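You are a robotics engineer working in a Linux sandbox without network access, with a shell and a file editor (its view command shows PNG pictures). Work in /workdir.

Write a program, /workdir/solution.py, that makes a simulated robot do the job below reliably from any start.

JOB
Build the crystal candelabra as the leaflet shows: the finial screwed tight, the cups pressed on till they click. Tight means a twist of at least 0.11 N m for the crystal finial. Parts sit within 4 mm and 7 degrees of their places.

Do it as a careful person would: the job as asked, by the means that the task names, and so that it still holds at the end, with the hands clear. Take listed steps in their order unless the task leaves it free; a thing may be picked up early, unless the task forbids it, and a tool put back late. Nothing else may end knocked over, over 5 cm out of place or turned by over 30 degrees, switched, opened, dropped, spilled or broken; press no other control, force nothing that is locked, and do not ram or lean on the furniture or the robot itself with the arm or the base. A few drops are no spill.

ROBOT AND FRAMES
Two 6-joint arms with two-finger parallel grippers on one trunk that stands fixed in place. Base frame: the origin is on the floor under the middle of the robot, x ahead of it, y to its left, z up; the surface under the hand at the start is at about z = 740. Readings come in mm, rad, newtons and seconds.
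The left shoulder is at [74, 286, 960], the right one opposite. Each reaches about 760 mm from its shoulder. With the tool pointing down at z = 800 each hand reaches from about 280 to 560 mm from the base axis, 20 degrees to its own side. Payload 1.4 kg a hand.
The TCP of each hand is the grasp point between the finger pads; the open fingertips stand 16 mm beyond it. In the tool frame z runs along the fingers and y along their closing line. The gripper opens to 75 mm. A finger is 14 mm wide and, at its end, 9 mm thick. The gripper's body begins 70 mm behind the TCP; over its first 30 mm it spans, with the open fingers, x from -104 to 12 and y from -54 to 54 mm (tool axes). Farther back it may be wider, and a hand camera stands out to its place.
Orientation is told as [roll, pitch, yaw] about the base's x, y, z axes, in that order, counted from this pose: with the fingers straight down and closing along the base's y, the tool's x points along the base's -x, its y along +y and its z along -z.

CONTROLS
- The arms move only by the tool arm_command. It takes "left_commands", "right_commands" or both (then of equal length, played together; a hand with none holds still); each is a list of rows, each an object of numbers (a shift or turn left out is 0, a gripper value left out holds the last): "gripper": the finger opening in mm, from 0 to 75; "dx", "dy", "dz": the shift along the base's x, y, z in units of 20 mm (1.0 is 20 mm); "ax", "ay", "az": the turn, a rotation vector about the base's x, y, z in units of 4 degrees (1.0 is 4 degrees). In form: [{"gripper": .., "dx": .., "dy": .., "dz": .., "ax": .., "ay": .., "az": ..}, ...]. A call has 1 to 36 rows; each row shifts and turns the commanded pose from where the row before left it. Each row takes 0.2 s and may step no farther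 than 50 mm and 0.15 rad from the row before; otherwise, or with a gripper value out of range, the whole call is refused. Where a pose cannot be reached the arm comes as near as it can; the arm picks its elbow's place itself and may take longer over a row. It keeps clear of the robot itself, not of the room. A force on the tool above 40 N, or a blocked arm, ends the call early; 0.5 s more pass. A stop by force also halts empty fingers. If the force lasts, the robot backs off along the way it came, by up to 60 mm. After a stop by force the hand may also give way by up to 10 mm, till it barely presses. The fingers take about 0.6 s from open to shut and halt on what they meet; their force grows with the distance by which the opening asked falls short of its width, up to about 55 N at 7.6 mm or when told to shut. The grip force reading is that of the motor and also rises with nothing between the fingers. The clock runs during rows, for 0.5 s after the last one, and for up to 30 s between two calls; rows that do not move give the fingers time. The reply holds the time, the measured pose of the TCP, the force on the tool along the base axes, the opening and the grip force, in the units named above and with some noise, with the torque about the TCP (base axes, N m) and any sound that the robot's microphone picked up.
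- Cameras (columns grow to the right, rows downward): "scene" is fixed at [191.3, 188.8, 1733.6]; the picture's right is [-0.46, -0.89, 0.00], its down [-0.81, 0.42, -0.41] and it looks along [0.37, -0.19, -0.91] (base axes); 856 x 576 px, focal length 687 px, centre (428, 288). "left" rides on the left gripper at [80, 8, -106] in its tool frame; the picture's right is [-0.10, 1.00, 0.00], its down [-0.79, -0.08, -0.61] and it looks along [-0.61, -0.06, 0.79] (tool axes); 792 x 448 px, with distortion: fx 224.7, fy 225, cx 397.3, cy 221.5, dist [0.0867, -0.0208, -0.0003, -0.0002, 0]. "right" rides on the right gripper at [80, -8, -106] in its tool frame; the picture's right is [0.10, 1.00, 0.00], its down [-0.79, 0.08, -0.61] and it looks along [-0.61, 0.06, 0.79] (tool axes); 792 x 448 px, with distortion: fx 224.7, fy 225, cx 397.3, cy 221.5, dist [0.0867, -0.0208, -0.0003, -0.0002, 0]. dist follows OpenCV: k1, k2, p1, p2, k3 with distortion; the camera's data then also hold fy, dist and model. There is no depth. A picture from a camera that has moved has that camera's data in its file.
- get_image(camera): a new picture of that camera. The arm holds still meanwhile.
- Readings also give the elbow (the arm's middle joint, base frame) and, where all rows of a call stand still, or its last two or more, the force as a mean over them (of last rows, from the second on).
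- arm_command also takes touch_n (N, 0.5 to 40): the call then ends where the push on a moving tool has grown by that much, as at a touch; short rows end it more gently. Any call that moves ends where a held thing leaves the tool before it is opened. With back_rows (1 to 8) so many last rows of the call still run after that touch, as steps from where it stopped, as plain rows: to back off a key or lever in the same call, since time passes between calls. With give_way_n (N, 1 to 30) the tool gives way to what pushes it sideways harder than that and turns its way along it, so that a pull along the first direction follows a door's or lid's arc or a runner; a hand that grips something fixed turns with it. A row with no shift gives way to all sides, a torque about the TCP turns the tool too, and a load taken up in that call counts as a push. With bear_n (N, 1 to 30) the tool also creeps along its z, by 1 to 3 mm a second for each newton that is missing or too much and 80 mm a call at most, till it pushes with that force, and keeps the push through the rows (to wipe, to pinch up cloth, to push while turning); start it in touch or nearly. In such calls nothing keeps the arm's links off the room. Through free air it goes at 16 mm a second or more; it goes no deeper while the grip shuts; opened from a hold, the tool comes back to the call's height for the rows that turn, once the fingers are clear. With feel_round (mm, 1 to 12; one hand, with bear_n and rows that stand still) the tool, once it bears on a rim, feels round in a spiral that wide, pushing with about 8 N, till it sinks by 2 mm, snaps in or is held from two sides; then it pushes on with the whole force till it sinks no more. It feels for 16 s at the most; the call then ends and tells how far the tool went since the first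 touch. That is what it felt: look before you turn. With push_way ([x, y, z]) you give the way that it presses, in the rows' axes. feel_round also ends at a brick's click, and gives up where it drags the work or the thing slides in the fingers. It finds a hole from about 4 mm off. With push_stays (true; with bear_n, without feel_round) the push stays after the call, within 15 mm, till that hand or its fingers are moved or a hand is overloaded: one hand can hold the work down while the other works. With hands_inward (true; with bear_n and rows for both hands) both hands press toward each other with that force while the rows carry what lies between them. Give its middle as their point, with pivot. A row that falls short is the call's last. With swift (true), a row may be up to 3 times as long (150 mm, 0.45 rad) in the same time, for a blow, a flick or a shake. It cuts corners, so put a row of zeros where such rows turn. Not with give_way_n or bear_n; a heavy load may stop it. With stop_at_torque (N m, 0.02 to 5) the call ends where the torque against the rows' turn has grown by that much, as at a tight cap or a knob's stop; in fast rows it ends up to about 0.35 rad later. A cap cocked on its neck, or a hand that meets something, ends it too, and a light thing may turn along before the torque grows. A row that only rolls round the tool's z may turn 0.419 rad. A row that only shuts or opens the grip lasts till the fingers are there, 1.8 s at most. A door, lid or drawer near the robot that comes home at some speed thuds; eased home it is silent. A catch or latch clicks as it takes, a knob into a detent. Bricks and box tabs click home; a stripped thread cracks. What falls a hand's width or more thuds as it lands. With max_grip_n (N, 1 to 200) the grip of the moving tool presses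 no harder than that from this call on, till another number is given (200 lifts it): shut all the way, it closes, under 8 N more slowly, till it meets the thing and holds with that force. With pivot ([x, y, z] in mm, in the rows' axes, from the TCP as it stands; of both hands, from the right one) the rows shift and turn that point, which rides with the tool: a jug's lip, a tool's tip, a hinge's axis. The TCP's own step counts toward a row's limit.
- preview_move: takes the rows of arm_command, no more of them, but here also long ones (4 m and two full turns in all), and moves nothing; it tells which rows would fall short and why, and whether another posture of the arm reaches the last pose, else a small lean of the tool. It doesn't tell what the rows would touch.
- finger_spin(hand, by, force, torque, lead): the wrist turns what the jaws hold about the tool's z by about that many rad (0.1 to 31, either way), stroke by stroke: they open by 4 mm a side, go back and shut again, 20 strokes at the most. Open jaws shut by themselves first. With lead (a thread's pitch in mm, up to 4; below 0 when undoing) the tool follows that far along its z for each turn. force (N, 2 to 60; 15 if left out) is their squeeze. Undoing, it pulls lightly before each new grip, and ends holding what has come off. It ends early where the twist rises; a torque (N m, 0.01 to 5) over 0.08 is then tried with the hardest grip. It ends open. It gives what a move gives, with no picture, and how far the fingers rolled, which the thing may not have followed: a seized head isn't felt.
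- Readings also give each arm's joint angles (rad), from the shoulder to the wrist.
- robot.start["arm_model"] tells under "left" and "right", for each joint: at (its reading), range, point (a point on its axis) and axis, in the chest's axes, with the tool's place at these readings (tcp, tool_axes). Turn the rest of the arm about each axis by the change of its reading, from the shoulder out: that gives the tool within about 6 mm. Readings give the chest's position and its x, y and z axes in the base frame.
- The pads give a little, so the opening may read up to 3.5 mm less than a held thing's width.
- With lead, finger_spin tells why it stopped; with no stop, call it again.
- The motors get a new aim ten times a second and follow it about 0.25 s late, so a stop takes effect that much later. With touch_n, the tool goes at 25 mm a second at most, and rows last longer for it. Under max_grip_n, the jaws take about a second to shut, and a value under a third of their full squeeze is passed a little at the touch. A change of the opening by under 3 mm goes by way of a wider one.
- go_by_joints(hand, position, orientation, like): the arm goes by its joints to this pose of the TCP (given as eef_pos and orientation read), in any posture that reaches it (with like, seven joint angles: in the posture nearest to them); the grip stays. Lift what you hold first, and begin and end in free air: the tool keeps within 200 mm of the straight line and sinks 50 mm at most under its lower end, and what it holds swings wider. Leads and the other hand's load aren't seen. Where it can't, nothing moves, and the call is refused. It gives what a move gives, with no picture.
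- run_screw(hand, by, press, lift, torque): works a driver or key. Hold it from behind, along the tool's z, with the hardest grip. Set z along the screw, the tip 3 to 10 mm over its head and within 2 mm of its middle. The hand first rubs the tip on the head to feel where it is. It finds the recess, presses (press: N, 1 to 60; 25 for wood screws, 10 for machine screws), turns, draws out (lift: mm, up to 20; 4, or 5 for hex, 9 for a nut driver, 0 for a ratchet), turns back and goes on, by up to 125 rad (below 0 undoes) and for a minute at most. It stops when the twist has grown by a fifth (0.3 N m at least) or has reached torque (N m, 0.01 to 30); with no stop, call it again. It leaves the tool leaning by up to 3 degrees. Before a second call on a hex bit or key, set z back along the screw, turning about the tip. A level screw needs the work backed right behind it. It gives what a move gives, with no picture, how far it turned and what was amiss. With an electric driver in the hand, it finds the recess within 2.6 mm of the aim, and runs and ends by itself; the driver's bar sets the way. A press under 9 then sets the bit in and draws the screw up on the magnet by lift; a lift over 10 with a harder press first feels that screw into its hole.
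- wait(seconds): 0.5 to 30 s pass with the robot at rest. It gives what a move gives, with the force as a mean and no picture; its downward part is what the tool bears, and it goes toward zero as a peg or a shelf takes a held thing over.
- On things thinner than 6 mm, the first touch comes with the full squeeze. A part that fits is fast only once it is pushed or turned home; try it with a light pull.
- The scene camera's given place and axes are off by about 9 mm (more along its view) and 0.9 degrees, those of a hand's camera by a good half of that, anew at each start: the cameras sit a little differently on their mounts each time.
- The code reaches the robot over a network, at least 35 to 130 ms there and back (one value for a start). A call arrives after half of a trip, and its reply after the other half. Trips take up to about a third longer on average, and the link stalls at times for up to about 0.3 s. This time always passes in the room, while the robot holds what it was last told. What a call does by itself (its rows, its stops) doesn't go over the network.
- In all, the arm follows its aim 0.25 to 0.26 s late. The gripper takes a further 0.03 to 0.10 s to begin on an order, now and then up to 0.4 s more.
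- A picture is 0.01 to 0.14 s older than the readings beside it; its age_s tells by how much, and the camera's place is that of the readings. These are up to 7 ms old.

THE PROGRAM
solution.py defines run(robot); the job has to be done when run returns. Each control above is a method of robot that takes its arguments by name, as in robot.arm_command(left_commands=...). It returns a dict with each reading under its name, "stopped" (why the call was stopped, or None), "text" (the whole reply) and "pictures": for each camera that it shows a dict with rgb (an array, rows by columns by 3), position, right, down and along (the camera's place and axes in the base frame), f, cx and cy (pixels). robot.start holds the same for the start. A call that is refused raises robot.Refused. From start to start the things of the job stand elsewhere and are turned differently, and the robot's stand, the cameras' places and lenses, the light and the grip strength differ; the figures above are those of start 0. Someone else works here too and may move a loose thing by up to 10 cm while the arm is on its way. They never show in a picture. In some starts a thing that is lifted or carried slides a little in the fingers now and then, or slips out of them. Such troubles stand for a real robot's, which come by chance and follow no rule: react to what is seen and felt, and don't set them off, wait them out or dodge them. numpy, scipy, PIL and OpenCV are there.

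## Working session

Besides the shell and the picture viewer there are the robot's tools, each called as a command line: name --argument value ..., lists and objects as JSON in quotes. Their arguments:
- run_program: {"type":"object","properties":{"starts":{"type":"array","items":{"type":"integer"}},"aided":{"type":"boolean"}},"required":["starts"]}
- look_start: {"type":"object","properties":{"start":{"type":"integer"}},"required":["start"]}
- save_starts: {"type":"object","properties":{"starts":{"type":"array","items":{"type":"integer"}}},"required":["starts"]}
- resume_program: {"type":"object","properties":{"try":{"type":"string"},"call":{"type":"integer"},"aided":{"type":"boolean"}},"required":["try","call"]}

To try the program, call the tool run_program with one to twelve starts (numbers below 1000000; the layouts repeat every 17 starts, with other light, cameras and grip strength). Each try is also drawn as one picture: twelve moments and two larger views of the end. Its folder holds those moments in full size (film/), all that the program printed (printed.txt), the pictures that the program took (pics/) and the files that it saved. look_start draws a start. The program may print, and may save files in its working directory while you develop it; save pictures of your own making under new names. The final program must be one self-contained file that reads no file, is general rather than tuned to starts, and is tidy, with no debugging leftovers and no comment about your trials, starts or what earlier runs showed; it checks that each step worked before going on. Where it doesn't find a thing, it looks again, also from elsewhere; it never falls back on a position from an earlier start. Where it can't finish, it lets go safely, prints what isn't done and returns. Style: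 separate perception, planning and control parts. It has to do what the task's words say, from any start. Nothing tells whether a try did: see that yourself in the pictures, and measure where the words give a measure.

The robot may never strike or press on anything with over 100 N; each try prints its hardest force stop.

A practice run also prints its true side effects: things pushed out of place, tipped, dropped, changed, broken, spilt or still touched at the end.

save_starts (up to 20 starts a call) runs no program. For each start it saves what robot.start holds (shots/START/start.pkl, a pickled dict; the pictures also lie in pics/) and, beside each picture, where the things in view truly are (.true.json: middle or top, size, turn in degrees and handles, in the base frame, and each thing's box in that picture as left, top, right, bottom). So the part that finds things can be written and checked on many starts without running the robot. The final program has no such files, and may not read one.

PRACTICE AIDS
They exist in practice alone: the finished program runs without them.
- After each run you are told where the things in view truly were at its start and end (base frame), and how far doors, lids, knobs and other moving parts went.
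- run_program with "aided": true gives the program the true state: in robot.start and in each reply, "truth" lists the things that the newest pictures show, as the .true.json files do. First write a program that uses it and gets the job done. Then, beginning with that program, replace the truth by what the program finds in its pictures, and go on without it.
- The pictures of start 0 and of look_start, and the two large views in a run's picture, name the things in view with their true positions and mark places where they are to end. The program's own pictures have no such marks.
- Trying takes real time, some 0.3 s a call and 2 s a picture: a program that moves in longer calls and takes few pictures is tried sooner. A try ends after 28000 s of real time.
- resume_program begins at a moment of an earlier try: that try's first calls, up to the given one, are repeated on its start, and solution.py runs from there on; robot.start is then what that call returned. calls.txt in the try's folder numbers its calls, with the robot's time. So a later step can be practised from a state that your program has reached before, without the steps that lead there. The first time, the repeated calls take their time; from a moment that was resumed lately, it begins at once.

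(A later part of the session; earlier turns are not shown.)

```bash
cd /workdir; cat src/10_geometry.py src/20_kit.py
```

```text
"""Builds the crystal candelabra: ball, spacer, barrel, crown, finial, drops, cups, candles.

Perception fits the outlines of the kit's shapes to the pictures of the two hand cameras.
That locates the cameras, the parts and whatever a hand holds in one common frame.
Planning picks the hand poses, and control moves the arms there and feels the parts home.
Lengths are in mm, angles in rad unless a name says otherwise, forces in N.
"""
import itertools

import cv2
import numpy as np
from scipy.spatial import ConvexHull
from scipy.spatial.transform import Rotation

# ======================================================================== geometry

UP = np.array([0.0, 0.0, 1.0])
FINGERS_DOWN = np.diag([-1.0, 1.0, -1.0])
DEG = np.pi / 180


def unit(v):
    v = np.asarray(v, float)
    return v / np.maximum(np.linalg.norm(v, axis=-1, keepdims=True), 1e-12)


def turn(rotvec):
    return cv2.Rodrigues(np.asarray(rotvec, float))[0]


def rotvec_of(rotation):
    return cv2.Rodrigues(np.ascontiguousarray(rotation))[0].ravel()


def pose(position=(0, 0, 0), rotation=None):
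    result = np.eye(4)
    result[:3, 3] = position
    if rotation is not None:
        result[:3, :3] = rotation
    return result


def upright(x, y, z, yaw=0.0):
    return pose((x, y, z), turn(UP * yaw))


def inverse(frame):
    return pose(-frame[:3, 3] @ frame[:3, :3], frame[:3, :3].T)


def place(frame, points):
    return np.asarray(points, float) @ frame[:3, :3].T + frame[:3, 3]


def unplace(frame, points):
    return (np.asarray(points, float) - frame[:3, 3]) @ frame[:3, :3]


def shifted(frame, shift):
    return pose(frame[:3, 3] + shift, frame[:3, :3])


def raised(frame, height):
    return shifted(frame, UP * height)


def drawn_back(frame, distance):
    return frame @ pose((0, 0, -distance))


def turned(frame, rotvec, about=None):
    about = frame[:3, 3] if about is None else about
    rotation = turn(rotvec)
    return pose(about + rotation @ (frame[:3, 3] - about), rotation @ frame[:3, :3])


def difference(a, b):
    """Shift and rotation vector that take pose b to pose a."""
    return np.r_[a[:3, 3] - b[:3, 3], rotvec_of(a[:3, :3] @ b[:3, :3].T)]


def stepped(frame, step):
    return shifted(turned(frame, step[3:]), step[:3])


def swing(a, b):
    """The shortest rotation vector from direction a to direction b."""
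    axis = np.cross(unit(a), unit(b))
    if np.linalg.norm(axis) < 1e-9 and np.dot(a, b) < 0:
        return np.pi * unit(np.cross(a, (0.6, 0.48, 0.64)))
    return unit(axis) * np.arctan2(np.linalg.norm(axis), unit(a) @ unit(b))


def yaw_of(frame):
    return azimuth(frame[:, 0])


def lean_of(frame):
    return np.arccos(np.clip(frame[2, 2], -1, 1))


def wrapped(angle, period=2 * np.pi):
    return (angle + period / 2) % period - period / 2


def azimuth(vector):
    return np.arctan2(vector[1], vector[0])


def heading(angle):
    return np.array([np.cos(angle), np.sin(angle), 0.0])


def first(pair):
    return pair[0]


def spread(start, end, spacing):
    """Points along a line at about that spacing."""
    count = int(np.clip(np.linalg.norm(end - start) / spacing, 1, 120))
    share = (np.arange(count) + 0.5) / count
    return start + share[:, None] * (end - start)


class Lathe:
    """A solid of revolution. Its profile (radius, height) runs from below round the outside.

    Slack is how far the true outline may be from the model's; None if it is not to be looked for.
    """

    hollow = False

    def __init__(self, profile, colour=None, slack=0.15, creases=(), at=(0, 0, 0), axis=UP):
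        self.profile = np.array(profile, float)
        self.colour, self.slack = colour, slack
        self.crease = np.isin(np.arange(1, len(profile) - 1), creases)
        self.frame = pose(at, turn(swing(UP, axis)))
        self.run = np.diff(self.profile, axis=0)
        self.normal = unit(self.run[:, ::-1] * (1, -1))
        low, high = self.profile[:, 1].min(), self.profile[:, 1].max()
        self.centre = place(self.frame, (0, 0, (low + high) / 2))
        self.radius = np.hypot(self.profile[:, 0].max(), (high - low) / 2)

    def outline(self, eye, spacing):
        """Points of the visible edges, their tangents, and outward directions (0 at creases)."""
        eye = unplace(self.frame, eye)
        r, z = self.profile.T
        count = int(np.clip(2 * np.pi * r.max() / spacing, 8, 140))
        angle = (np.arange(count) + 0.5) * 2 * np.pi / count
        radial = np.c_[np.cos(angle), np.sin(angle), np.zeros(count)]
        nr, nz = self.normal.T
        level = nr * r[:-1] - nz * (eye[2] - z[:-1])
        facing = nr[:, None] * (radial @ eye) > level[:, None]
        convex = self.run[:-1, 0] * self.run[1:, 1] > self.run[:-1, 1] * self.run[1:, 0]
        rim = (facing[:-1] != facing[1:]) & convex[:, None]
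        crease = facing[:-1] & facing[1:] & self.crease[:, None]
        thinned = np.arange(count) % np.maximum(1, r.max() // np.maximum(r[1:-1], 1))[:, None] == 0
        i, k = np.nonzero((rim | crease) & thinned)
        mean = self.normal[i] + self.normal[i + 1]
        points = [radial[k] * r[i + 1, None] + UP * z[i + 1, None]]
        tangents = [np.cross(UP, radial[k])]
        outward = [(radial[k] * mean[:, :1] + UP * mean[:, 1:]) * rim[i, k, None]]
        away = np.hypot(eye[0], eye[1])
        for i in np.nonzero((np.abs(level) < nr * away) & (self.run[:, 1] > 0.6 * spacing))[0]:
            for side in (-1, 1):
                out = heading(azimuth(eye) + side * np.arccos(level[i] / (nr[i] * away)))
                start, end = out * r[i] + UP * z[i], out * r[i + 1] + UP * z[i + 1]
                points.append(spread(start, end, spacing))
                tangents.append(np.tile(unit(end - start), (len(points[-1]), 1)))
                outward.append(np.tile(out, (len(points[-1]), 1)))
        rotation = self.frame[:3, :3].T
        return (place(self.frame, np.vstack(points)), np.vstack(tangents) @ rotation,
                np.vstack(outward) @ rotation)

    def hides(self, eye, points, grow):
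        """Which sight lines from the eye to the points pass through the solid."""
        eye = unplace(self.frame, eye)
        ray = unplace(self.frame, points) - eye
        wall = self.run[:, 1] > 0.3
        r, z = self.profile[:-1][wall].T[:, :, None]
        dr, dz = self.run[wall].T[:, :, None]
        rise = np.where(np.abs(ray[:, 2]) < 1e-6, 1e-6, ray[:, 2])
        inset = min(grow, 0) * np.minimum(dz, 1) / 2
        a, b = (z - inset - eye[2]) / rise, (z + dz + inset - eye[2]) / rise
        entry, last = np.maximum(np.minimum(a, b), 0), np.minimum(np.maximum(a, b), 1)
        slope = dr / dz
        r0 = r + slope * (eye[2] - z) + grow * np.hypot(1, slope)
        r1 = slope * rise
        square = ray[:, 0] ** 2 + ray[:, 1] ** 2 - r1 ** 2
        linear = ray[:, :2] @ eye[:2] - r0 * r1
        nearest = np.clip(-linear / np.maximum(square, 1e-9), entry, last)
        inside = np.zeros(entry.shape, bool)
        for t in (entry, last, nearest):
            inside |= (np.hypot(eye[0] + t * ray[:, 0], eye[1] + t * ray[:, 1]) < r0 + t * r1)
        return (inside & (entry < last)).any(axis=0)

    def skin(self, count=10):
        """Points spread over the surface."""
        ring = np.array([heading(2 * np.pi * k / count) for k in range(count)])
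        steps = np.vstack([self.profile] + [spread(a, b, 8.0) for a, b in
                                            zip(self.profile, self.profile[1:])])
        ring = ring[:1] * 0 if self.profile[:, 0].max() < 3.5 else ring
        points = steps[:, None, :1] * ring + steps[:, None, 1:] * UP
        return place(self.frame, points.reshape(-1, 3))


class Hull:
    """A convex solid. Edges lists the pairs of corners to look for; all rims if left out."""

    hollow = False

    def __init__(self, corners, colour=None, slack=0.15, edges=None):
        self.corners = np.array(corners, float)
        self.colour, self.slack = colour, slack
        hull = ConvexHull(self.corners)
        self.planes = hull.equations
        self.edges = [(*np.delete(face, k), i, j)
                      for i, face in enumerate(hull.simplices)
                      for k, j in enumerate(hull.neighbors[i])
                      if i < j and self.planes[i, :3] @ self.planes[j, :3] < 0.9999]
        self.lines = {line for face in hull.simplices
                      for line in itertools.combinations(sorted(face), 2)}
        if edges is not None:
            wanted = [set(edge) for edge in edges]
            self.edges = [edge for edge in self.edges if set(edge[:2]) in wanted]
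        self.centre = self.corners.mean(axis=0)
        self.radius = np.linalg.norm(self.corners - self.centre, axis=1).max()

    def outline(self, eye, spacing):
        facing = self.planes @ np.r_[eye, 1] > 0
        points, tangents, outward = ([np.zeros((0, 3))] for _ in range(3))
        for a, b, i, j in self.edges:
            if facing[i] != facing[j]:
                start, end = self.corners[a], self.corners[b]
                points.append(spread(start, end, spacing))
                tangents.append(np.tile(unit(end - start), (len(points[-1]), 1)))
                mean = self.planes[i, :3] + self.planes[j, :3]
                outward.append(np.tile(mean, (len(points[-1]), 1)))
        return np.vstack(points), np.vstack(tangents), np.vstack(outward)

    def hides(self, eye, points, grow):
        gap = (self.planes @ np.r_[eye, 1] - grow)[:, None]
        closing = self.planes[:, :3] @ (eye - points).T
        t = gap / np.where(np.abs(closing) < 1e-9, 1e-9, closing)
        entry = np.where(closing >= 0, t, 0).max(axis=0)
        return np.maximum(entry, 0) < np.minimum(np.where(closing < 0, t, 1).min(axis=0), 1)

    def skin(self):
        lines = [spread(self.corners[a], self.corners[b], 14.0) for a, b in self.lines]
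        return np.vstack([self.corners] + lines)

    def distance(self, points):
        """A lower bound of the points' distance from the solid, negative inside it."""
        return (points @ self.planes[:, :3].T + self.planes[:, 3]).max(axis=1)


class Wire:
    """A run of edges through the points, which hides nothing. Outward points off the thing."""

    hollow = True

    def __init__(self, points, outward, colour=None, slack=0.1):
        self.points, self.outward = np.array(points, float), outward
        self.colour, self.slack = colour, slack
        self.centre = self.points.mean(axis=0)

    def outline(self, eye, spacing):
        runs = [(spread(a, b, spacing), unit(b - a)) for a, b in zip(self.points, self.points[1:])]
        points = np.vstack([points for points, _ in runs])
        tangents = np.vstack([np.tile(tangent, (len(points), 1)) for points, tangent in runs])
        return points, tangents, np.tile(self.outward, (len(points), 1))


def block(x, y, z, colour=None, slack=0.15, edges=None):
    return Hull([(a, b, c) for c in z for b in y for a in x], colour, slack, edges)


def prism(radius, low, high):
    return Hull([heading(k * np.pi / 6) * radius * 1.035 + UP * z for k in range(12)
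                 for z in (low, high)])


def tube(start, end, radius, colour=None, slack=0.3):
    run = np.subtract(end, start)
    return Lathe([(radius, 0), (radius, np.linalg.norm(run))], colour, slack, at=start, axis=run)


class Body:
    """A rigid thing made of solids. Its pose is kept relative to the body that bears it.

    It is fixed if it can't come off that body any more.
    """

    def __init__(self, name, solids=(), world=None, parent=None, kind=None):
        self.name, self.solids, self.parent, self.kind = name, list(solids), parent, kind
        self.doubt, self.fixed = np.zeros(6), False
        self.world = np.eye(4) if world is None else world

    @property
    def world(self):
        return self.local if self.parent is None else self.parent.world @ self.local

    @world.setter
    def world(self, frame):
        self.local = frame if self.parent is None else inverse(self.parent.world) @ frame

    @property
    def position(self):
        return self.world[:3, 3]

    def rest_on(self, parent, local=None):
        """Hands the body over to a new bearer, in its present pose unless one is given."""
        world = self.world
        self.parent = parent
        self.world = world if local is None else parent.world @ local

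    def lineage(self):
        """The body, its bearer, that one's bearer and so on."""
        return [self] + (self.parent.lineage() if self.parent else [])


# ========================================================== the kit and the grippers


class Kind:
    """A kind of part: its shape, standing on the origin, and how a hand holds it.

    The fingers close on its axis at grip_height, grip_depth beyond the TCP. Its width there is
    width. In the kit it stands shelf above the mat and sunk deep in the rack. Rests lists the
    leans, in degrees, at which it can stay on the mat.
    """

    def __init__(self, name, solids, count=1, width=0.0, grip_height=0.0, grip_depth=4.0,
                 squeeze=40.0, shelf=0.0, sunk=0.0, yaw_period=None, weight=0.0, rests=(0,)):
        self.name, self.solids, self.count, self.width = name, solids, count, width
        self.grip_height, self.grip_depth, self.squeeze = grip_height, grip_depth, squeeze
        self.shelf, self.sunk, self.yaw_period, self.weight = shelf, sunk, yaw_period, weight
        self.rests = np.array(rests) * DEG
        self.skin = np.vstack([solid.skin() for solid in solids])
        self.radius = np.linalg.norm(self.skin[:, :2], axis=1).max()
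        self.height = self.skin[:, 2].max()
        self.envelope = [prism(self.radius, 0, self.height)]

    def body(self, world):
        return Body(self.name, self.solids, world, kind=self)

    def resting(self, lean):
        """Its pose on a floor, with its middle over the origin and its top leaning towards x."""
        frame = pose(rotation=turn((0, lean, 0))) @ pose(-UP * self.height / 2)
        return raised(frame, -self.lowest(frame))

    def middle(self, frame):
        return place(frame, UP * self.height / 2)

    def lowest(self, frame):
        return place(frame, self.skin)[:, 2].min()

    def flipped(self, frame):
        return frame @ pose(UP * self.height, turn((0, np.pi, 0)))


PAN_RADIUS, PAN_HEIGHT, PIN_HEIGHT = 85.0, 26.4, 32.7
RING_RADIUS, RING_HEIGHT = 62.0, 31.0
COLLAR_HEIGHT, ROD_HEIGHT, SOCKET_DEPTH = 34.5, 180.0, 20.0
THREAD_PITCH, THREAD_LENGTH = 1.0, 5.5
MAT_SIZE, MAT_THICKNESS = np.array([295.7, 696.0]), 8.0
TABLE_HEIGHT = 745.0


def crown_solids():
    solids = [Lathe([(0, 0), (12.6, 0), (12.6, 43.5), (0, 43.5)], 'gold')]
    arm = [(10, 16), (37.8, 4.6), (58.8, 4.1), (77.9, 8.9), (87.7, 22.7)]
    branch = [(10, 11.9), (29.9, 16.3), (51.5, 28.2)]
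    for quarter in range(4):
        out, between = heading(quarter * np.pi / 2), heading((quarter + 0.5) * np.pi / 2)
        solids += [
            Lathe([(0, 24.9), (17.4, 24.9), (17.4, PAN_HEIGHT), (0, PAN_HEIGHT)], 'gold',
                  at=out * PAN_RADIUS),
            Lathe([(2.8, PAN_HEIGHT), (2.8, PIN_HEIGHT), (0, PIN_HEIGHT)], slack=0.3,
                  at=out * PAN_RADIUS),
            Lathe([(0, 25.1), (10.2, 25.1), (10.2, RING_HEIGHT), (0, RING_HEIGHT)], 'gold',
                  at=between * RING_RADIUS)]
        for way, line, radius in ((out, arm, 3.4), (between, branch, 2.2)):
            points = [way * r + UP * z for r, z in line]
            solids += [tube(a, b, radius, 'gold') for a, b in zip(points, points[1:])]
    return solids


MAT_CORNERS = np.array([(1, -1, 0), (1, 1, 0), (-1, 1, 0), (-1, -1, 0)]) * np.r_[MAT_SIZE / 2, 0]
MAT = [Wire([a, b], unit(a + b), 'felt', 0.2)
       for a, b in zip(MAT_CORNERS, np.roll(MAT_CORNERS, 1, 0))]
RACK = Kind('rack', [
    block((-15.8, 15.8), (-106, 106), (60.1, 69.9), 'wood'),
    block((-15.8, 96.3), (-106, 106), (0, 8.3), 'wood'),
    block((-15.8, 15.8), (-106, -96.8), (8.3, 60.1), 'wood'),
    block((-15.8, 15.8), (96.8, 106), (8.3, 60.1), 'wood'),
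    block((52.8, 96.3), (-106, 106), (8.3, 31.5), 'wood')], yaw_period=2 * np.pi)
FOOT = Kind('foot', [
    Lathe([(0, 0), (60, 0), (60, 13.7), (56.5, 16.2), (52.7, 18.5), (16.9, 24.9),
           (11.7, COLLAR_HEIGHT), (0, COLLAR_HEIGHT)], 'gold'),
    Lathe([(2.9, COLLAR_HEIGHT), (2.9, 168), (2.7, 168), (2.7, 178), (1.6, ROD_HEIGHT),
           (0, ROD_HEIGHT)])])
BALL = Kind('crystal ball bead', [
    Lathe([(0, 0), (10.7, 0), (19.6, 10.3), (19.6, 23.7), (10.7, 34), (0, 34)], 'pale', 0.5)],
    width=39, grip_height=17, squeeze=25, rests=(0, 49, 90))
SPACER = Kind('rhinestone spacer', [
    Lathe([(0, 0), (14.1, 0), (14.1, 13), (5, 13), (0, 13)], 'pale', 0.3, creases=(2, 3))],
    width=28.5, grip_height=10, grip_depth=11, squeeze=25, rests=(0, 90))
BARREL = Kind('pink barrel bead', [
    Lathe([(0, 0), (9.7, 0), (14.1, 12.4), (14.1, 31.6), (9.7, 44), (0, 44)], 'pink', 0.3)],
    width=28, grip_height=22, squeeze=25, rests=(0, 90))
CROWN = Kind('crown', crown_solids(), width=25, grip_height=37, grip_depth=7, yaw_period=np.pi / 2,
             weight=1.8)
FINIAL = Kind('crystal finial', [
    Lathe([(0, 0), (10.7, 0), (8.8, 16.8)], 'gold'),
    Lathe([(8.8, 16.8), (14.6, 20), (14.6, 32), (8.4, 39), (0, 39)], 'pale', 0.6)],
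    width=29.5, grip_height=26, rests=(0, 78, 90, 180))
DROP = Kind('pink crystal drop', [
    Lathe([(0, 0), (4.5, 17.2), (3.2, 58.1)], 'pink', 0.3),
    Lathe([(0, 58.1), (9.1, 58.1), (9.1, 69.5), (4.5, 74), (0, 74)], 'pale', 0.3)],
    count=4, width=18, grip_height=68, grip_depth=11, shelf=12, sunk=58, rests=(84,))
CUP = Kind('candle cup', [
    Lathe([(0, 0), (10.8, 0), (14.5, 11.3), (14.5, 32), (12.1, 32), (0, 32)], 'pale', 0.25,
          creases=(3, 4))], count=4, width=29, grip_height=21, rests=(0, 70, 90, 180))
CANDLE = Kind('white taper candle', [
    Lathe([(0, 0), (10.6, 0), (10.6, 101.9), (4.8, 110), (0, 110)], 'pale')],
    count=4, width=21, grip_height=58, shelf=8, sunk=24, rests=(0, 90))
BEADS = (BALL, SPACER, BARREL)
LEAFLET_ORDER = BEADS + (CROWN, FINIAL, DROP, CUP, CANDLE)


class Seat:
    """A place for one part of a kind on the thing that bears it.

    The part's base enters depth above its place. Tilts lists the hand's tilts, the best first.
    """

    def __init__(self, kind, bearer, local, depth, tilts=()):
        self.kind, self.bearer, self.local, self.depth = kind, bearer, local, depth
        self.tilts = np.array(tilts) * DEG

    def frame(self, height=0.0):
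        return self.bearer.world @ raised(self.local, height)

    def point(self, height=0.0):
        return self.frame(height)[:3, 3]

    def height_of(self, part):
        return unplace(self.frame(), part.position)[2]


def leaflet_seats(foot, crown):
    seats, height = [], COLLAR_HEIGHT
    for kind in BEADS + (CROWN, FINIAL):
        tilts = {CROWN: (35, 40, 30), FINIAL: (40, 35, 45)}.get(kind, (45, 40, 35, 30))
        seats.append(Seat(kind, foot, upright(0, 0, height, 2 * DEG), ROD_HEIGHT - height, tilts))
        height += kind.height
    for quarter in range(4):
        pan = heading(quarter * np.pi / 2) * PAN_RADIUS + UP * PAN_HEIGHT
        ring = heading((quarter + 0.5) * np.pi / 2) * RING_RADIUS + UP * RING_HEIGHT
        socket = pan + UP * (CUP.height - SOCKET_DEPTH)
        seats += [Seat(DROP, crown, pose(ring - UP * DROP.sunk), DROP.sunk, (35, 40, 30, 45, 25)),
                  Seat(CUP, crown, pose(pan), PIN_HEIGHT - PAN_HEIGHT, (30, 35, 25, 40, 45)),
                  Seat(CANDLE, crown, pose(socket), SOCKET_DEPTH, (50, 55, 45, 60, 40))]
    return seats


def rack_holes(rack):
    return [Seat(kind, rack, pose((x, y, kind.shelf)), kind.sunk)
            for kind, x in ((DROP, 0.0), (CANDLE, 75.0)) for y in (-82.5, -27.5, 27.5, 82.5)]


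FULL_OPENING = 75.0
FINGERTIPS = np.array([(7, 0, 16), (-8, 0, 14)])
WRIST_ROOM = Hull([(-44, 0, -160) + 66 * unit(way)
                   for way in itertools.product((-1, 0, 1), repeat=3) if any(way)])


class Gripper(Body):
    """A hand with its fingers and its camera. Its frame is the tool frame."""

    def __init__(self, side, world, camera_world):
        super().__init__(side, [block((-104, 14), (-54, 54), (-100, -62), slack=None),
                                block((-80, -8), (-36, 36), (-290, -100), slack=None),
                                block((-8, 58), (-16, 16), (-130, -110), slack=None)], world)
        self.camera = Body('camera', [block((-22, 22), (-16, 16), (-32, 3), slack=None)],
                           camera_world, self)
        self.stated_mount = self.camera.local
        self.fingers = [Body('finger', self._finger(sign), parent=self) for sign in (1, -1)]
        rail = [(2.1, y if side == 'right' else -y, -71.2) for y in (2, 20)]
        self.rail = Body('rail', [Wire(rail, UP, 'dark')], world, self)
        self.open_to(FULL_OPENING)

    @staticmethod
    def _finger(sign):
        mirror = np.array([1, sign, 1])
        back = ((7, 7, 16), (-8, 7, 14), (7, 25, -50), (7, 25, -70), (-82, 25, -70))
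        corners = [(x, y, z) for x, thickness, z in back for y in (0, thickness)]
        edges = (([(5.5, 3, 14.8), (5.8, 7.4, -11), (6.4, 22.2, -48.1)], (0, 1, 0)),
                 ([(-7, -0.1, 13.2), (-17.3, -0.1, 2), (-36.2, 1.1, -19.4)], (0, -1, 0)),
                 ([(5.6, 0.2, 15.8), (5.6, 2.6, 15.8)], (0, 0, 1)))
        return [Hull(corners * mirror, slack=None)] + [
            Wire(points * mirror, outward * mirror, 'dark') for points, outward in edges]

    def open_to(self, width):
        for finger, sign in zip(self.fingers, (1, -1)):
            finger.local = pose((0, sign * width / 2, 0))

    @property
    def pieces(self):
        return [self, self.camera] + self.fingers

    def shells(self, width):
        """The hand's hulls, each with its pose in the tool frame. The camera's comes first."""
        return ([(self.camera.local, self.camera.solids[0])]
                + [(np.eye(4), hull) for hull in self.solids + [WRIST_ROOM]]
                + [(pose((0, sign * width / 2, 0)), finger.solids[0])
                   for finger, sign in zip(self.fingers, (1, -1))])

    def skin(self, width):
        return np.vstack([place(frame, hull.skin()) for frame, hull in self.shells(width)])
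```

```bash
cd /workdir; cat src/30_fit.py src/35_find.py; cat build.py
```

```text
# ======================================================================= perception

# How much it counts against an edge that the same colour goes on beyond it.
SAME_COLOUR = {'dark': 0.97, 'pale': 0.3}


def step_up(value, low, high):
    return np.clip((value - low) / (high - low), 0, 1)


class View:
    """One picture, with the body that stands for its camera and those that cover part of it."""

    def __init__(self, picture, camera):
        self.camera, self.covers = camera, []
        self.rgb = picture['rgb'].astype(np.float32)
        self.size = np.array(self.rgb.shape[1::-1])
        self.focal = np.array([picture['f'], picture.get('fy', picture['f'])])
        self.middle = np.array([picture['cx'], picture['cy']]) - 0.5
        self.lens = np.array(picture.get('dist', np.zeros(5)), float)
        self.colours = self._classify()

    def _classify(self):
        """For each of the kit's colours, how well each pixel matches it, from 0 to 1.

        Odd is whatever stands out from its surroundings.
        """
        smooth = cv2.GaussianBlur(self.rgb, (0, 0), 0.6) + 3
        red, green, blue = np.moveaxis(np.log(smooth), 2, 0)
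        warm, purple, light = red - blue, (red + blue) / 2 - green, smooth.max(axis=2)
        pale = (light < 245) & (np.abs(purple) < 0.12) & (warm < 0.4) & (warm > -0.15)
        pale &= light >= np.percentile(light[pale], 75) if pale.any() else False
        white = np.median(light[pale]) if pale.any() else 180.0
        if pale.any():
            warm = warm - np.clip(np.median(warm[pale]), 0.05, 0.3)
            purple = purple - np.clip(np.median(purple[pale]), -0.08, 0.03)
        glare = step_up(light, 235, 250)
        black = step_up(light / white, 0.2, 0.13)
        felt = step_up(purple, 0.1, 0.2) * step_up(warm, 0.3, 0.15) * step_up(warm, -0.6, -0.45)
        dim = step_up(light / white, 0.55, 0.4) * step_up(np.abs(warm), 0.4, 0.25) * (1 - felt)
        coarse = cv2.resize(np.uint8(self.rgb), tuple(self.size // 4), interpolation=cv2.INTER_AREA)
        around = cv2.resize(cv2.medianBlur(coarse, 19), tuple(self.size)).astype(np.float32)
        return {
            'odd': step_up(np.abs(np.log((smooth + 7) / (around + 10))).max(axis=2), 0.08, 0.25),
            'felt': felt,
            'gold': np.maximum(step_up(warm, 0.45, 0.7) * step_up(purple, 0.08, 0.0), 0.4 * glare),
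            'wood': step_up(warm, 0.25, 0.45) * step_up(purple, 0.12, 0.04),
            'pink': step_up(purple, 0.2, 0.32) * step_up(warm, 0.15, 0.3),
            'dark': np.maximum(dim, black),
            'pale': step_up(purple, 0.22, 0.12) * step_up(warm, 0.5, 0.3),
        }

    def project(self, points):
        """Pixels of world points; far outside the picture for points beyond the lens's field."""
        local = unplace(self.camera.world, points)
        depth = np.maximum(local[..., 2], 1e-3)
        x, y = local[..., 0] / depth, local[..., 1] / depth
        square = x * x + y * y
        k1, k2, p1, p2 = self.lens[:4]
        gain = 1 + square * (k1 + k2 * square)
        pixels = np.stack([x * gain + 2 * p1 * x * y + p2 * (square + 2 * x * x),
                           y * gain + 2 * p2 * x * y + p1 * (square + 2 * y * y)], -1)
        return np.where(square[..., None] < 3.3, pixels * self.focal + self.middle, -1e4)

    def pixel_rates(self, points):
        """How the pixels change with the points: an array of 2 x 3 matrices."""
        base = self.project(points)
        return np.stack([self.project(points + 0.01 * axis) - base for axis in np.eye(3)], -1) * 100

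    def rays(self, pixels):
        matrix = np.array([[self.focal[0], 0, self.middle[0]], [0, self.focal[1], self.middle[1]],
                           [0, 0, 1]])
        flat = cv2.undistortPointsIter(np.array(pixels, float).reshape(-1, 1, 2), matrix, self.lens,
                                       None, None, (cv2.TERM_CRITERIA_COUNT, 20, 0))[:, 0]
        return np.c_[flat, np.ones(len(flat))] @ self.camera.world[:3, :3].T

    def on_level(self, pixels, height):
        rays = self.rays(pixels)
        eye = self.camera.position
        return eye + rays * ((height - eye[2]) / np.minimum(rays[:, 2], -1e-3))[:, None]

    def shows(self, pixels, border=3):
        return ((pixels > border) & (pixels < self.size - 1 - border)).all(axis=-1)

    def read(self, image, pixels):
        """The image's values at the pixels, an array of rows by columns by 2."""
        pixels = pixels.astype(np.float32)
        return cv2.remap(image, pixels[..., 0], pixels[..., 1], cv2.INTER_LINEAR,
                         borderMode=cv2.BORDER_REPLICATE)

    def hidden(self, points, bodies, owners=None):
        bodies = [None if body is self.camera else body for body in [*bodies, *self.covers]]
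        return behind(self.camera.position, points, bodies, owners)


def behind(viewpoint, points, bodies, owners=None):
    """Which of the points lie behind one of the bodies. Owners tells whose point each is."""
    hidden = np.zeros(len(points), bool)
    distance = np.linalg.norm(points - viewpoint, axis=1)
    for index, body in enumerate(bodies):
        if body is None:
            continue
        frame = body.world
        eye, local = unplace(frame, viewpoint), unplace(frame, points)
        rays = (local - eye) / distance[:, None]
        own = owners == index if owners is not None else np.zeros(len(points), bool)
        for solid in body.solids:
            if solid.hollow:
                continue
            offset = solid.centre - eye
            along = np.clip(rays @ offset, 0, distance)
            near = offset @ offset - 2 * along * (rays @ offset) + along ** 2
            near = (near < (solid.radius + 3) ** 2) & ~hidden
            for chosen, grow in ((near & own, -0.3), (near & ~own, 1.2)):
                if chosen.any():
                    ends = local[chosen] - rays[chosen] * (1.0 if grow < 0 else 6.0)
                    hidden[chosen] = solid.hides(eye, ends, grow)
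    return hidden


class Outline:
    """The edges that a view should show of the bodies, as points with normals in the picture."""

    def __init__(self, view, bodies, others=(), spacing=3.5, clear=False):
        self.view, self.bodies = view, list(bodies)
        rows, self.solids = [np.zeros((0, 11))], []
        for index, body in enumerate(self.bodies):
            frame = body.world
            eye = unplace(frame, view.camera.position)
            for solid in body.solids:
                if solid.slack is None:
                    continue
                away = max(np.linalg.norm(solid.centre - eye), 60)
                parts = solid.outline(eye, spacing * away / view.focal[0])
                labels = np.tile((index, len(self.solids)), (len(parts[0]), 1))
                self.solids.append(solid)
                rows.append(np.c_[place(frame, parts[0]), parts[1] @ frame[:3, :3].T,
                                  parts[2] @ frame[:3, :3].T, labels])
        rows = np.vstack(rows)
        rows = rows[view.shows(view.project(rows[:, :3]))]
        if not clear:
            rows = rows[~view.hidden(rows[:, :3], self.bodies + list(others), rows[:, 9])]
        self.points, self.owner, self.solid = rows[:, :3], *rows[:, 9:].T.astype(int)
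        self.pixels, rates = view.project(self.points), view.pixel_rates(self.points)
        self.normal = unit(np.einsum('nij,nj->ni', rates, rows[:, 3:6])[:, ::-1] * (1, -1))
        self.rate = np.einsum('ni,nij->nj', self.normal, rates)
        side = np.einsum('nj,nj->n', self.rate, rows[:, 6:9])
        self.normal[side < 0] *= -1
        self.rate[side < 0] *= -1
        self.rim = side != 0
        slack = np.array([self.solids[k].slack for k in self.solid])
        self.noise = np.hypot(0.4, slack * np.linalg.norm(self.rate, axis=1))
        self.colour = np.array([self.solids[k].colour or '' for k in self.solid])
        self.frames = [body.world for body in self.bodies]
        self.found = self.trust = self.weights = None

    def evidence(self, reach):
        """Offsets along the normals, and how much each looks like the edge that is sought."""
        offsets = np.arange(-reach - 1, reach + 1.01, 0.5)
        if not len(self.points):
            return offsets[2:-2], *np.zeros((2, 0, len(offsets) - 4))
        line = self.pixels[:, None] + offsets[:, None] * self.normal[:, None]
        beside = 1.3 * self.normal[:, None, ::-1] * (1, -1)
        profile = sum(self.view.read(self.view.rgb, line + k * beside) for k in (-1, 0, 1)) / 3
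        change = np.linalg.norm(profile[:, 3:] - profile[:, :-3], axis=2)
        contrast = (change[:, 1:] + change[:, :-1]) / 2
        level = 5 + 0.06 * profile[:, 2:-2].mean(axis=2)
        trust = contrast ** 2 / (contrast ** 2 + level ** 2)
        trust *= np.sqrt(contrast / (contrast.max(axis=1, keepdims=True) + 1e-6))
        line = line[:, 2:-2]
        for colour, match in self.view.colours.items():
            chosen = (self.colour == colour) & self.rim
            if chosen.any():
                depth = 1.8 * self.normal[chosen, None]
                inside = self.view.read(match, line[chosen] - depth)
                outside = self.view.read(match, line[chosen] + depth)
                goes_on = SAME_COLOUR.get(colour, 0.6) * outside * inside
                trust[chosen] *= (0.1 + 0.9 * inside) * (1 - goes_on)
        return offsets[2:-2], contrast, trust * self.view.shows(line, 1)

    def search(self, reach, keep=4):
        """Finds the best few edges across each point."""
        offsets, contrast, trust = self.evidence(reach)
        before, here, after = contrast[:, :-2], contrast[:, 1:-1], contrast[:, 2:]
        trust = trust[:, 1:-1] * ((here > before) & (here >= after))
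        curvature = np.minimum(before - 2 * here + after, -1e-6)
        peak = offsets[1:-1] + 0.25 * (before - after) / curvature
        best = np.argsort(-trust, axis=1)[:, :keep]
        self.found = np.clip(np.take_along_axis(peak, best, 1), -reach, reach)
        self.trust = np.take_along_axis(trust, best, 1)

    def misfit(self, blur):
        """With the bodies where they are now: the points, their pixel errors and their weights."""
        points = self.points.copy()
        for index, body in enumerate(self.bodies):
            chosen = self.owner == index
            points[chosen] = place(body.world @ inverse(self.frames[index]), points[chosen])
        moved = np.einsum('ni,ni->n', self.view.project(points) - self.pixels, self.normal)
        errors = self.found - moved[:, None]
        odds = self.trust * np.exp(-0.5 * errors ** 2 / (blur ** 2 + self.noise[:, None] ** 2))
        total = odds.sum(axis=1) + 1e-12
        return points, (odds * errors).sum(axis=1) / total, total / (total + 0.15)

    def jacobian(self, points, body):
        """How the points' pixels move across the edges with a step of the body."""
        sign = np.array([body in other.lineage() for other in self.bodies], float)[self.owner]
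        sign -= body in self.view.camera.lineage()
        return sign[:, None] * np.c_[self.rate, np.cross(points - body.position, self.rate)]

    def settle(self):
        """Notes how well the picture bears out each point, with the bodies where they are now."""
        self.weights = self.misfit(0.6)[2]

    def quality(self):
        return self.weights.sum() / (len(self.weights) + 1)

    def support(self, body):
        """The share of the body's expected edges that the picture bears out, and their number."""
        weights = self.weights[self.owner == self.bodies.index(body)]
        return (weights.mean() if len(weights) else 0.0), len(weights)


def freedom(shift, lean_deg=0.0, yaw_deg=0.0, lift=None):
    """How far a body may be from where it is thought to be, as one standard deviation."""
    lift = shift if lift is None else lift
    return np.maximum([shift, shift, lift, lean_deg * DEG, lean_deg * DEG, yaw_deg * DEG], 1e-5)


def fit(views, bodies, loose, reaches=(7, 3), others=(), clear=False):
    """Moves the loose bodies until the outlines match the views. Returns the outlines.

    The others only hide things. With clear, nothing does.
    """
    start = {body: body.local for body in loose}
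    prior = np.concatenate(list(loose.values())) ** -2.0
    for reach in reaches:
        outlines = [Outline(view, bodies, others, clear=clear) for view in views]
        for outline in outlines:
            outline.search(reach)
        for blur in np.geomspace(reach / 2, max(reach / 8, 0.5), 6):
            drift = [difference(body.world, (body.parent.world if body.parent else np.eye(4))
                                @ start[body]) for body in loose]
            matrix, vector = np.diag(prior), -prior * np.concatenate(drift)
            for outline in outlines:
                points, errors, weights = outline.misfit(blur)
                jacobian = np.hstack([outline.jacobian(points, body) for body in loose])
                weighted = jacobian.T * weights / (3 * outline.noise ** 2 + blur ** 2)
                matrix += weighted @ jacobian
                vector += weighted @ errors
            steps = np.linalg.solve(matrix, vector).reshape(-1, 6)
            for body, step in sorted(zip(loose, steps), key=lambda pair: -len(pair[0].lineage())):
                body.world = stepped(body.world, step)
    for body, deviation in zip(loose, np.sqrt(np.diag(np.linalg.inv(matrix))).reshape(-1, 6)):
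        body.doubt = deviation
    for outline in outlines:
        outline.settle()
    return outlines


def mean_support(outlines, body):
    """How well all the views together bear the body out, from 0 to 1."""
    shares, counts = np.array([outline.support(body) for outline in outlines]).T
    return shares @ counts / (counts.sum() + 8)


def verdict(outlines, body):
    """1 if the views show the body, -1 if they show that it is not there, 0 if they can't tell."""
    shares, counts = np.array([outline.support(body) for outline in outlines]).T
    if counts.sum() < 16:
        return 0
    usual = np.array([max(outline.quality(), 0.55) for outline in outlines])
    ratio = shares @ counts / (usual @ counts)
    return 1 if ratio > 0.72 else -1 if ratio < 0.58 else 0


def choose_guess(views, body, guesses, slack, others):
    """Fits the body from each guess at its pose, leaves it at the best and returns its support.

    The first guess is the expected one. It stands unless another is clearly better.
    """
    results = []
    for guess in guesses:
        body.local = guess
        support = mean_support(fit(views, [body], {body: slack}, (9, 4), others), body)
        results.append((support + 0.04 * (not results), body.local))
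        if results[0][0] > 0.72:
            break
    support, body.local = max(results, key=first)
    return support
def calibrate_mount(gripper, views):
    """Finds where the camera truly sits on the hand, from the outlines of the open fingers."""
    camera, marks = gripper.camera, gripper.fingers + [gripper.rail]
    stated, results = gripper.stated_mount, []
    for x, z in ((0, 0), (-7, 0), (7, 0), (0, -9), (0, 9), (-7, 9), (7, 9), (-7, -9), (7, -9)):
        camera.local = shifted(stated, (x, 0, z))
        outlines = fit(views, marks, {camera: freedom(6, 0.4, 0.4)}, (40, 20, 10, 4), clear=True)
        results.append((min(mean_support(outlines, mark) for mark in marks), camera.local))
    camera.local = pose(max(results, key=first)[1][:3, 3], stated[:3, :3])
    outlines = fit(views, marks, {camera: freedom(6, 0.4, 0.4)}, (5, 3), clear=True)
    return min(mean_support(outlines, finger) for finger in gripper.fingers)


def is_anchored(outline, mat):
    """Whether the picture bears out the camera's pose, by the mat or by the things as a whole."""
    return max(outline.quality(), mean_support([outline], mat)) > 0.46


def register(arm, view, mat, things, others):
    """Fits the hand's pose to its view of the mat and the things.

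    Where that fails it is sought more widely, and if found, the arm forgets what it had learnt.
    """
    def attempt(frame, slack, reaches):
        hand.world = frame
        return fit([view], [mat] + things, {hand: slack}, reaches, others)[0]

    hand, expected, doubt = arm.gripper, arm.gripper.world, arm.doubt()
    wide = doubt[:3].max() + 200 * doubt[3:].max() > 9
    if is_anchored(attempt(expected, doubt, (30, 16, 8) if wide else (14, 7)), mat):
        return
    fitted, finds = hand.world, []
    for tilt, k in [(0, 0), *itertools.product((6, 12), range(6))]:
        frame = turned(expected, tilt * DEG * heading(k * np.pi / 3), hand.camera.position)
        outline = attempt(frame, freedom(15, 4, 4), (50, 25, 12, 6))
        if outline.quality() > 0.47 and verdict([outline], mat) >= 0:
            finds.append((outline.quality(), hand.world))
    hand.world = max(finds, key=first)[1] if finds else fitted
    if finds:
        arm.forget()


def rough_mat(views, height):
    """The pose at which a mat of its size covers the most felt in the views, or None."""
    points = []
    for view in views:
        mask = np.uint8(view.colours['felt'] > 0.6)
        mask = cv2.morphologyEx(mask, cv2.MORPH_OPEN, np.ones((5, 5)))
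        rows, columns = np.nonzero(mask[::3, ::3])
        if len(rows):
            points.append(view.on_level(3 * np.c_[columns, rows], height)[:, :2])
    if sum(map(len, points)) < 300:
        return None
    points, cell, best = np.vstack(points), 8.0, (0, None)
    middle, bins = np.median(points, axis=0), np.arange(-75.5, 76) * cell
    for yaw in np.arange(-90, 90, 3) * DEG:
        axes = turn(UP * yaw)[:2, :2]
        felt = np.float32(np.histogram2d(*((points - middle) @ axes).T, bins)[0] > 0)
        cover = cv2.blur(felt, tuple(int(n) for n in MAT_SIZE[::-1] / cell))
        cover = cv2.GaussianBlur(cover, (0, 0), 2)
        if cover.max() > best[0]:
            centre = (np.array(np.unravel_index(cover.argmax(), cover.shape)) - 75) * cell
            best = (cover.max(), upright(*middle + axes @ centre, height, yaw))
    return best[1]


def sweep(view, body, places, blind, tolerance):
    """With the body at each place: how many rim points the view bears out, and should show."""
    found, expected = np.zeros((2, len(places)))
    home = body.world
    tiles = np.unique(np.round(places[:, :2] / 80), axis=0, return_inverse=True)[1].ravel()
    for tile in np.unique(tiles):
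        chosen = np.nonzero(tiles == tile)[0]
        body.world = pose(places[chosen].mean(axis=0), home[:3, :3])
        outline = Outline(view, [body], spacing=4, clear=len(body.solids) < 3)
        rim = np.nonzero(outline.rim & (outline.colour != ''))[0]
        rim = rim[::len(rim) // 70 + 1]
        if not len(rim):
            continue
        pixels = view.project(outline.points[rim] + (places[chosen] - body.position)[:, None])
        reach = 1 + tolerance * np.linalg.norm(outline.rate[rim], axis=1, keepdims=True)
        across = outline.normal[rim] * reach
        inner, outer = view.read(view.rgb, pixels - across), view.read(view.rgb, pixels + across)
        contrast = ((inner - outer) ** 2).sum(axis=2)
        trust = contrast / (contrast + (8 + 0.1 * inner.mean(axis=2)) ** 2)
        for colour in set(outline.colour[rim]):
            mine = outline.colour[rim] == colour
            inside = view.read(view.colours[colour], (pixels - across)[:, mine])
            outside = view.read(view.colours[colour], (pixels + across)[:, mine])
            trust[:, mine] *= inside * (1 - 0.7 * outside)
        seen = view.shows(pixels) * (1 - view.read(blind, pixels))
        found[chosen], expected[chosen] = (trust * seen).sum(axis=1), seen.sum(axis=1)
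    body.world = home
    return found, expected


def blind_spots(view, bodies):
    """An image that is 1 where one of the bodies stands before the mat."""
    step = 4
    pixels = np.stack(np.meshgrid(*(np.arange(0, n, step) + 1.5 for n in view.size)), -1)
    ends = view.camera.position + 2000 * unit(view.rays(pixels))
    hidden = view.hidden(ends, bodies).reshape(pixels.shape[:2])
    return cv2.resize(np.float32(hidden), tuple(view.size))


def coverage(views, blinds, marks, places):
    """For the marks, points with a colour each, shifted to each place: the share that show it."""
    found, expected = np.zeros((2, len(places)))
    for view, blind in zip(views, blinds):
        for point, colour in marks:
            pixels = view.project(places + point)
            u, v = np.clip(pixels.round(), 0, view.size - 1).astype(int).T
            seen = view.shows(pixels) * (1 - blind[v, u])
            found += seen * view.colours[colour][v, u]
            expected += seen
    return found / (expected + 0.25 * len(marks))


def marks_in(kind, frame, count):
    """So many points inside a thing of the kind in that pose, each with its colour."""
    marks = [(point, solid.colour) for solid in kind.solids if solid.colour
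             for point in place(frame, solid.centre + 0.6 * (solid.skin() - solid.centre))]
    return [marks[int(i)] for i in np.linspace(0, len(marks) - 1, count + 2)[1:-1]]


def grid_step(kind):
    return float(np.clip(kind.radius / 15, 3, 7))


def grid(kind, floor, area):
    """Places on the floor, within a half length and a half width of its origin."""
    x, y = np.meshgrid(*(np.arange(-half, half, grid_step(kind)) for half in area))
    return place(floor, np.c_[x.ravel(), y.ravel(), np.zeros(x.size)])


def attitudes(kind, lean):
    """The poses that a thing of the kind can have over a place, with that lean."""
    if np.sin(lean) > 0.1:
        yaws = np.arange(0, 2 * np.pi, 10 / kind.height)
    else:
        yaws = np.arange(0, kind.yaw_period or 1e-6, grid_step(kind) / kind.radius)
    return [upright(0, 0, 0, yaw) @ kind.resting(lean) for yaw in yaws]


def likely_poses(views, blinds, kind, places, frames):
    """Of a kind's poses over the places, those that suit the views best, each with its score."""
    if len(frames) > 1:
        main = kind.solids[-1 if kind is FINIAL else 0]
        middle = UP * place(frames[0], main.centre)[2]
        fitting = coverage(views, blinds, [(middle, main.colour)], places)
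        if main.colour == 'pale':
            fitting *= coverage(views, blinds, [(middle, 'odd')], places)
        places = places[np.argsort(-fitting)[:700]]
    count = 24 if kind.yaw_period else 8
    covered = np.array([coverage(views, blinds, marks_in(kind, frame, count), places)
                        for frame in frames])
    least = 0.22 if kind.sunk else 0.3
    if len(frames) > 1:
        least = np.sort(covered, axis=None)[-40 if kind.yaw_period else -3000]
    guesses = []
    for frame, likely in zip(frames, covered >= least):
        if likely.any():
            origins = places[likely] + frame[:3, 3]
            found, expected = np.sum([sweep(view, kind.body(frame), origins, blind,
                                            0.55 * grid_step(kind))
                                      for view, blind in zip(views, blinds)], axis=0)
            scores = found / (expected + 12)
            guesses += [(scores[i], pose(origins[i], frame[:3, :3]))
                        for i in np.argsort(-scores)[:900]]
    return sorted(guesses, key=first, reverse=True)


def alike(kind, a, b):
    """Whether two poses of a thing are too close to be worth trying both."""
    apart = np.linalg.norm(kind.middle(a) - kind.middle(b))
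    return apart < np.clip(kind.radius, 14, 40) and a[:3, 2] @ b[:3, 2] > 0.9


def candidates(views, blinds, kind, places, others, lean=0.0):
    """Bodies of the kind, with that lean on one of the places, each with how well it is seen."""
    frames = attitudes(kind, lean)
    slack = freedom(grid_step(kind), 0, 5 * (len(frames) > 1), lift=0)
    results, tried = [], []
    for score, frame in likely_poses(views, blinds, kind, places, frames):
        if len(results) >= 3 * kind.count + 4 or score < 0.12:
            break
        if not any(alike(kind, frame, other) for other in tried):
            fits = []
            for reaches in [(6, 3), (24, 12, 6, 3)] if kind.yaw_period else [(6, 3)]:
                body = kind.body(frame)
                outlines = fit(views, [body], {body: slack}, reaches, others)
                fits.append(((score + mean_support(outlines, body)) / 2, body))
            results.append(max(fits, key=first))
            tried += [frame, results[-1][1].world]
    return results


def slips_of(part):
    """Poses in the hand that a part may have after sliding down between the pads."""
    return [inverse(part.parent.world) @ raised(part.world, -slid) for slid in (4, 8, 12, 17, 23)]


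def topplings_of(part):
    """Other poses in which a part on the floor could be resting at the same place."""
    kind = part.kind
    middle = kind.middle(part.world)
    floor = upright(*middle[:2], kind.lowest(part.world), azimuth(part.world[:3, 2]))
    if kind.height > 4 * kind.radius:
        return [turned(part.world, UP * np.pi, middle)]
    return [floor @ upright(0, 0, 0, yaw) @ kind.resting(lean) for lean in kind.rests
            for yaw in np.arange(0, 360 if np.sin(lean) > 0.1 else 1, 45) * DEG]
import glob,sys
src=''.join(open(f).read().rstrip('\n')+'\n\n\n' for f in sorted(glob.glob('/workdir/src/*.py'))).rstrip('\n')+'\n'
open('/workdir/app.py','w').write(src)
if 'final' in sys.argv: open('/workdir/solution.py','w').write(src)
elif 'dev' in sys.argv: open('/workdir/solution.py','w').write(open('/workdir/devrun.py').read())
```

```bash
cd /workdir; cat src/40_arm_model.py; cat keep.sh
```

```text
# ================================================================== model of an arm


class Chain:
    """An arm's joints, as the robot describes them."""

    def __init__(self, start, side):
        model = start['arm_model'][side]
        self.used = np.nonzero(np.any(model['axis'], axis=1))[0]
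        chest = pose(start['chest position'], np.array(start['chest axes']).T)
        self.rest = np.array(model['at'])[self.used]
        self.low, self.high = np.array(model['range'])[self.used].T
        self.points = place(chest, model['point'])[self.used]
        self.axes = unit(np.array(model['axis'])[self.used] @ chest[:3, :3].T)
        self.tool = chest @ pose(model['tcp'], turn(rotvec_of(np.array(model['tool_axes']).T)))

    def forward(self, angles):
        """The tool's pose, its Jacobian, and a point on each joint's axis."""
        rotation, shift = np.eye(3), np.zeros(3)
        points, axes = np.zeros((2, len(angles), 3))
        for i, change in enumerate(angles - self.rest):
            points[i], axes[i] = rotation @ self.points[i] + shift, rotation @ self.axes[i]
            rotation = rotation @ turn(self.axes[i] * change)
            shift = points[i] - rotation @ self.points[i]
        tool = pose(shift, rotation) @ self.tool
        return tool, np.c_[np.cross(axes, tool[:3, 3] - points), axes].T, points

    def solve(self, goal, angles):
        """The joint angles nearest to the given ones that reach the goal, or None."""
        scale = np.repeat([1, 200], 3)
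        for _ in range(25):
            tool, jacobian, _ = self.forward(angles)
            error, jacobian = difference(goal, tool) * scale, jacobian * scale[:, None]
            if np.abs(error).max() < 0.3:
                return angles
            step = np.linalg.solve(jacobian.T @ jacobian + 20 * np.eye(6), jacobian.T @ error)
            moved = np.clip(angles + step / max(1, 2 * np.abs(step).max()), self.low, self.high)
            if np.abs(moved - angles).max() < 1e-4:
                break
            angles = moved
        return None

    def margin(self, angles):
        """How far the nearest joint is from its stop, or the elbow from being stretched out."""
        return min((angles - self.low).min(), (self.high - angles).min(), angles[2] - 0.35)


class Deviation:
    """How the hand's true pose differs from the motors' reading, learnt from the pictures.

    A Kalman filter holds the big joints' backlash, the joints' offsets, their sag, the offsets of
    hand and base, and a remainder that counts only near the pose of the last picture. Flanks
    tells for each big joint, from -1 to 1, on which side of its backlash it stands.
    """

    BACKLASH = np.array([1.0, 0.6, 0.5]) / 1000
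    LASTING = np.r_[0.6 * BACKLASH, np.full(6, 2 * DEG), 0.005, 0.005, 0.02, np.full(3, 4),
                    np.full(3, DEG), np.full(3, 8)]
    PASSING = freedom(0.9, 0.2, 0.2)
    LINK_WEIGHTS = np.array([0, 12.7, 9.8, 3.9, 3.9, 6.9])

    def __init__(self, chain):
        self.chain, self.seen_at, self.flanks = chain, np.eye(4), np.zeros(3)
        self.state = np.r_[self.BACKLASH, np.zeros(len(self.LASTING) + 3)]
        self.covariance = np.diag(np.r_[self.LASTING, self.PASSING] ** 2)

    def _model(self, angles):
        tool, jacobian, points = self.chain.forward(angles)
        centres = (points + np.vstack([points[1:], tool[:3, 3]])) / 2
        torques = [self.LINK_WEIGHTS[i:] @ np.cross(centres[i:] - points[i], -UP)
                   @ jacobian[3:, i] / 1000 for i in (1, 2, 3)]
        rates = np.hstack([-jacobian[:, :3] * self.flanks, jacobian, jacobian[:, 1:4] * torques,
                           np.kron(np.eye(2), tool[:3, :3]), np.eye(6, 3), np.eye(6)])
        away = np.linalg.norm(difference(tool, self.seen_at) * np.repeat([1, 200], 3))
        keep = np.r_[np.ones(len(self.LASTING)), np.full(6, np.exp(-away / 120))]
        covariance = self.covariance * np.outer(keep, keep)
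        covariance[-6:, -6:] += np.diag((1.02 - keep[-1] ** 2) * self.PASSING ** 2)
        return tool, rates, self.state * keep, covariance

    def at(self, angles):
        """The step from the read pose to the true one, and its standard deviation."""
        _, rates, state, covariance = self._model(angles)
        return rates @ state, np.sqrt(np.diag(rates @ covariance @ rates.T))

    def learn(self, angles, step, doubt):
        self.seen_at, rates, state, covariance = self._model(angles)
        noise = np.diag(doubt ** 2 + freedom(0.1, 0.02, 0.02) ** 2)
        gain = covariance @ rates.T @ np.linalg.inv(rates @ covariance @ rates.T + noise)
        self.state = state + gain @ (step - rates @ state)
        self.covariance = covariance - gain @ rates @ covariance


#!/bin/bash
# copies the small logs of a batch out of runs/
for d in /workdir/runs/$1_*; do n=$(basename $d); mkdir -p /workdir/keep/$n; cp $d/dev.log $d/printed.txt $d/state_*trouble.pkl /workdir/keep/$n/ 2>/dev/null; done; du -sh /workdir/keep; date
```

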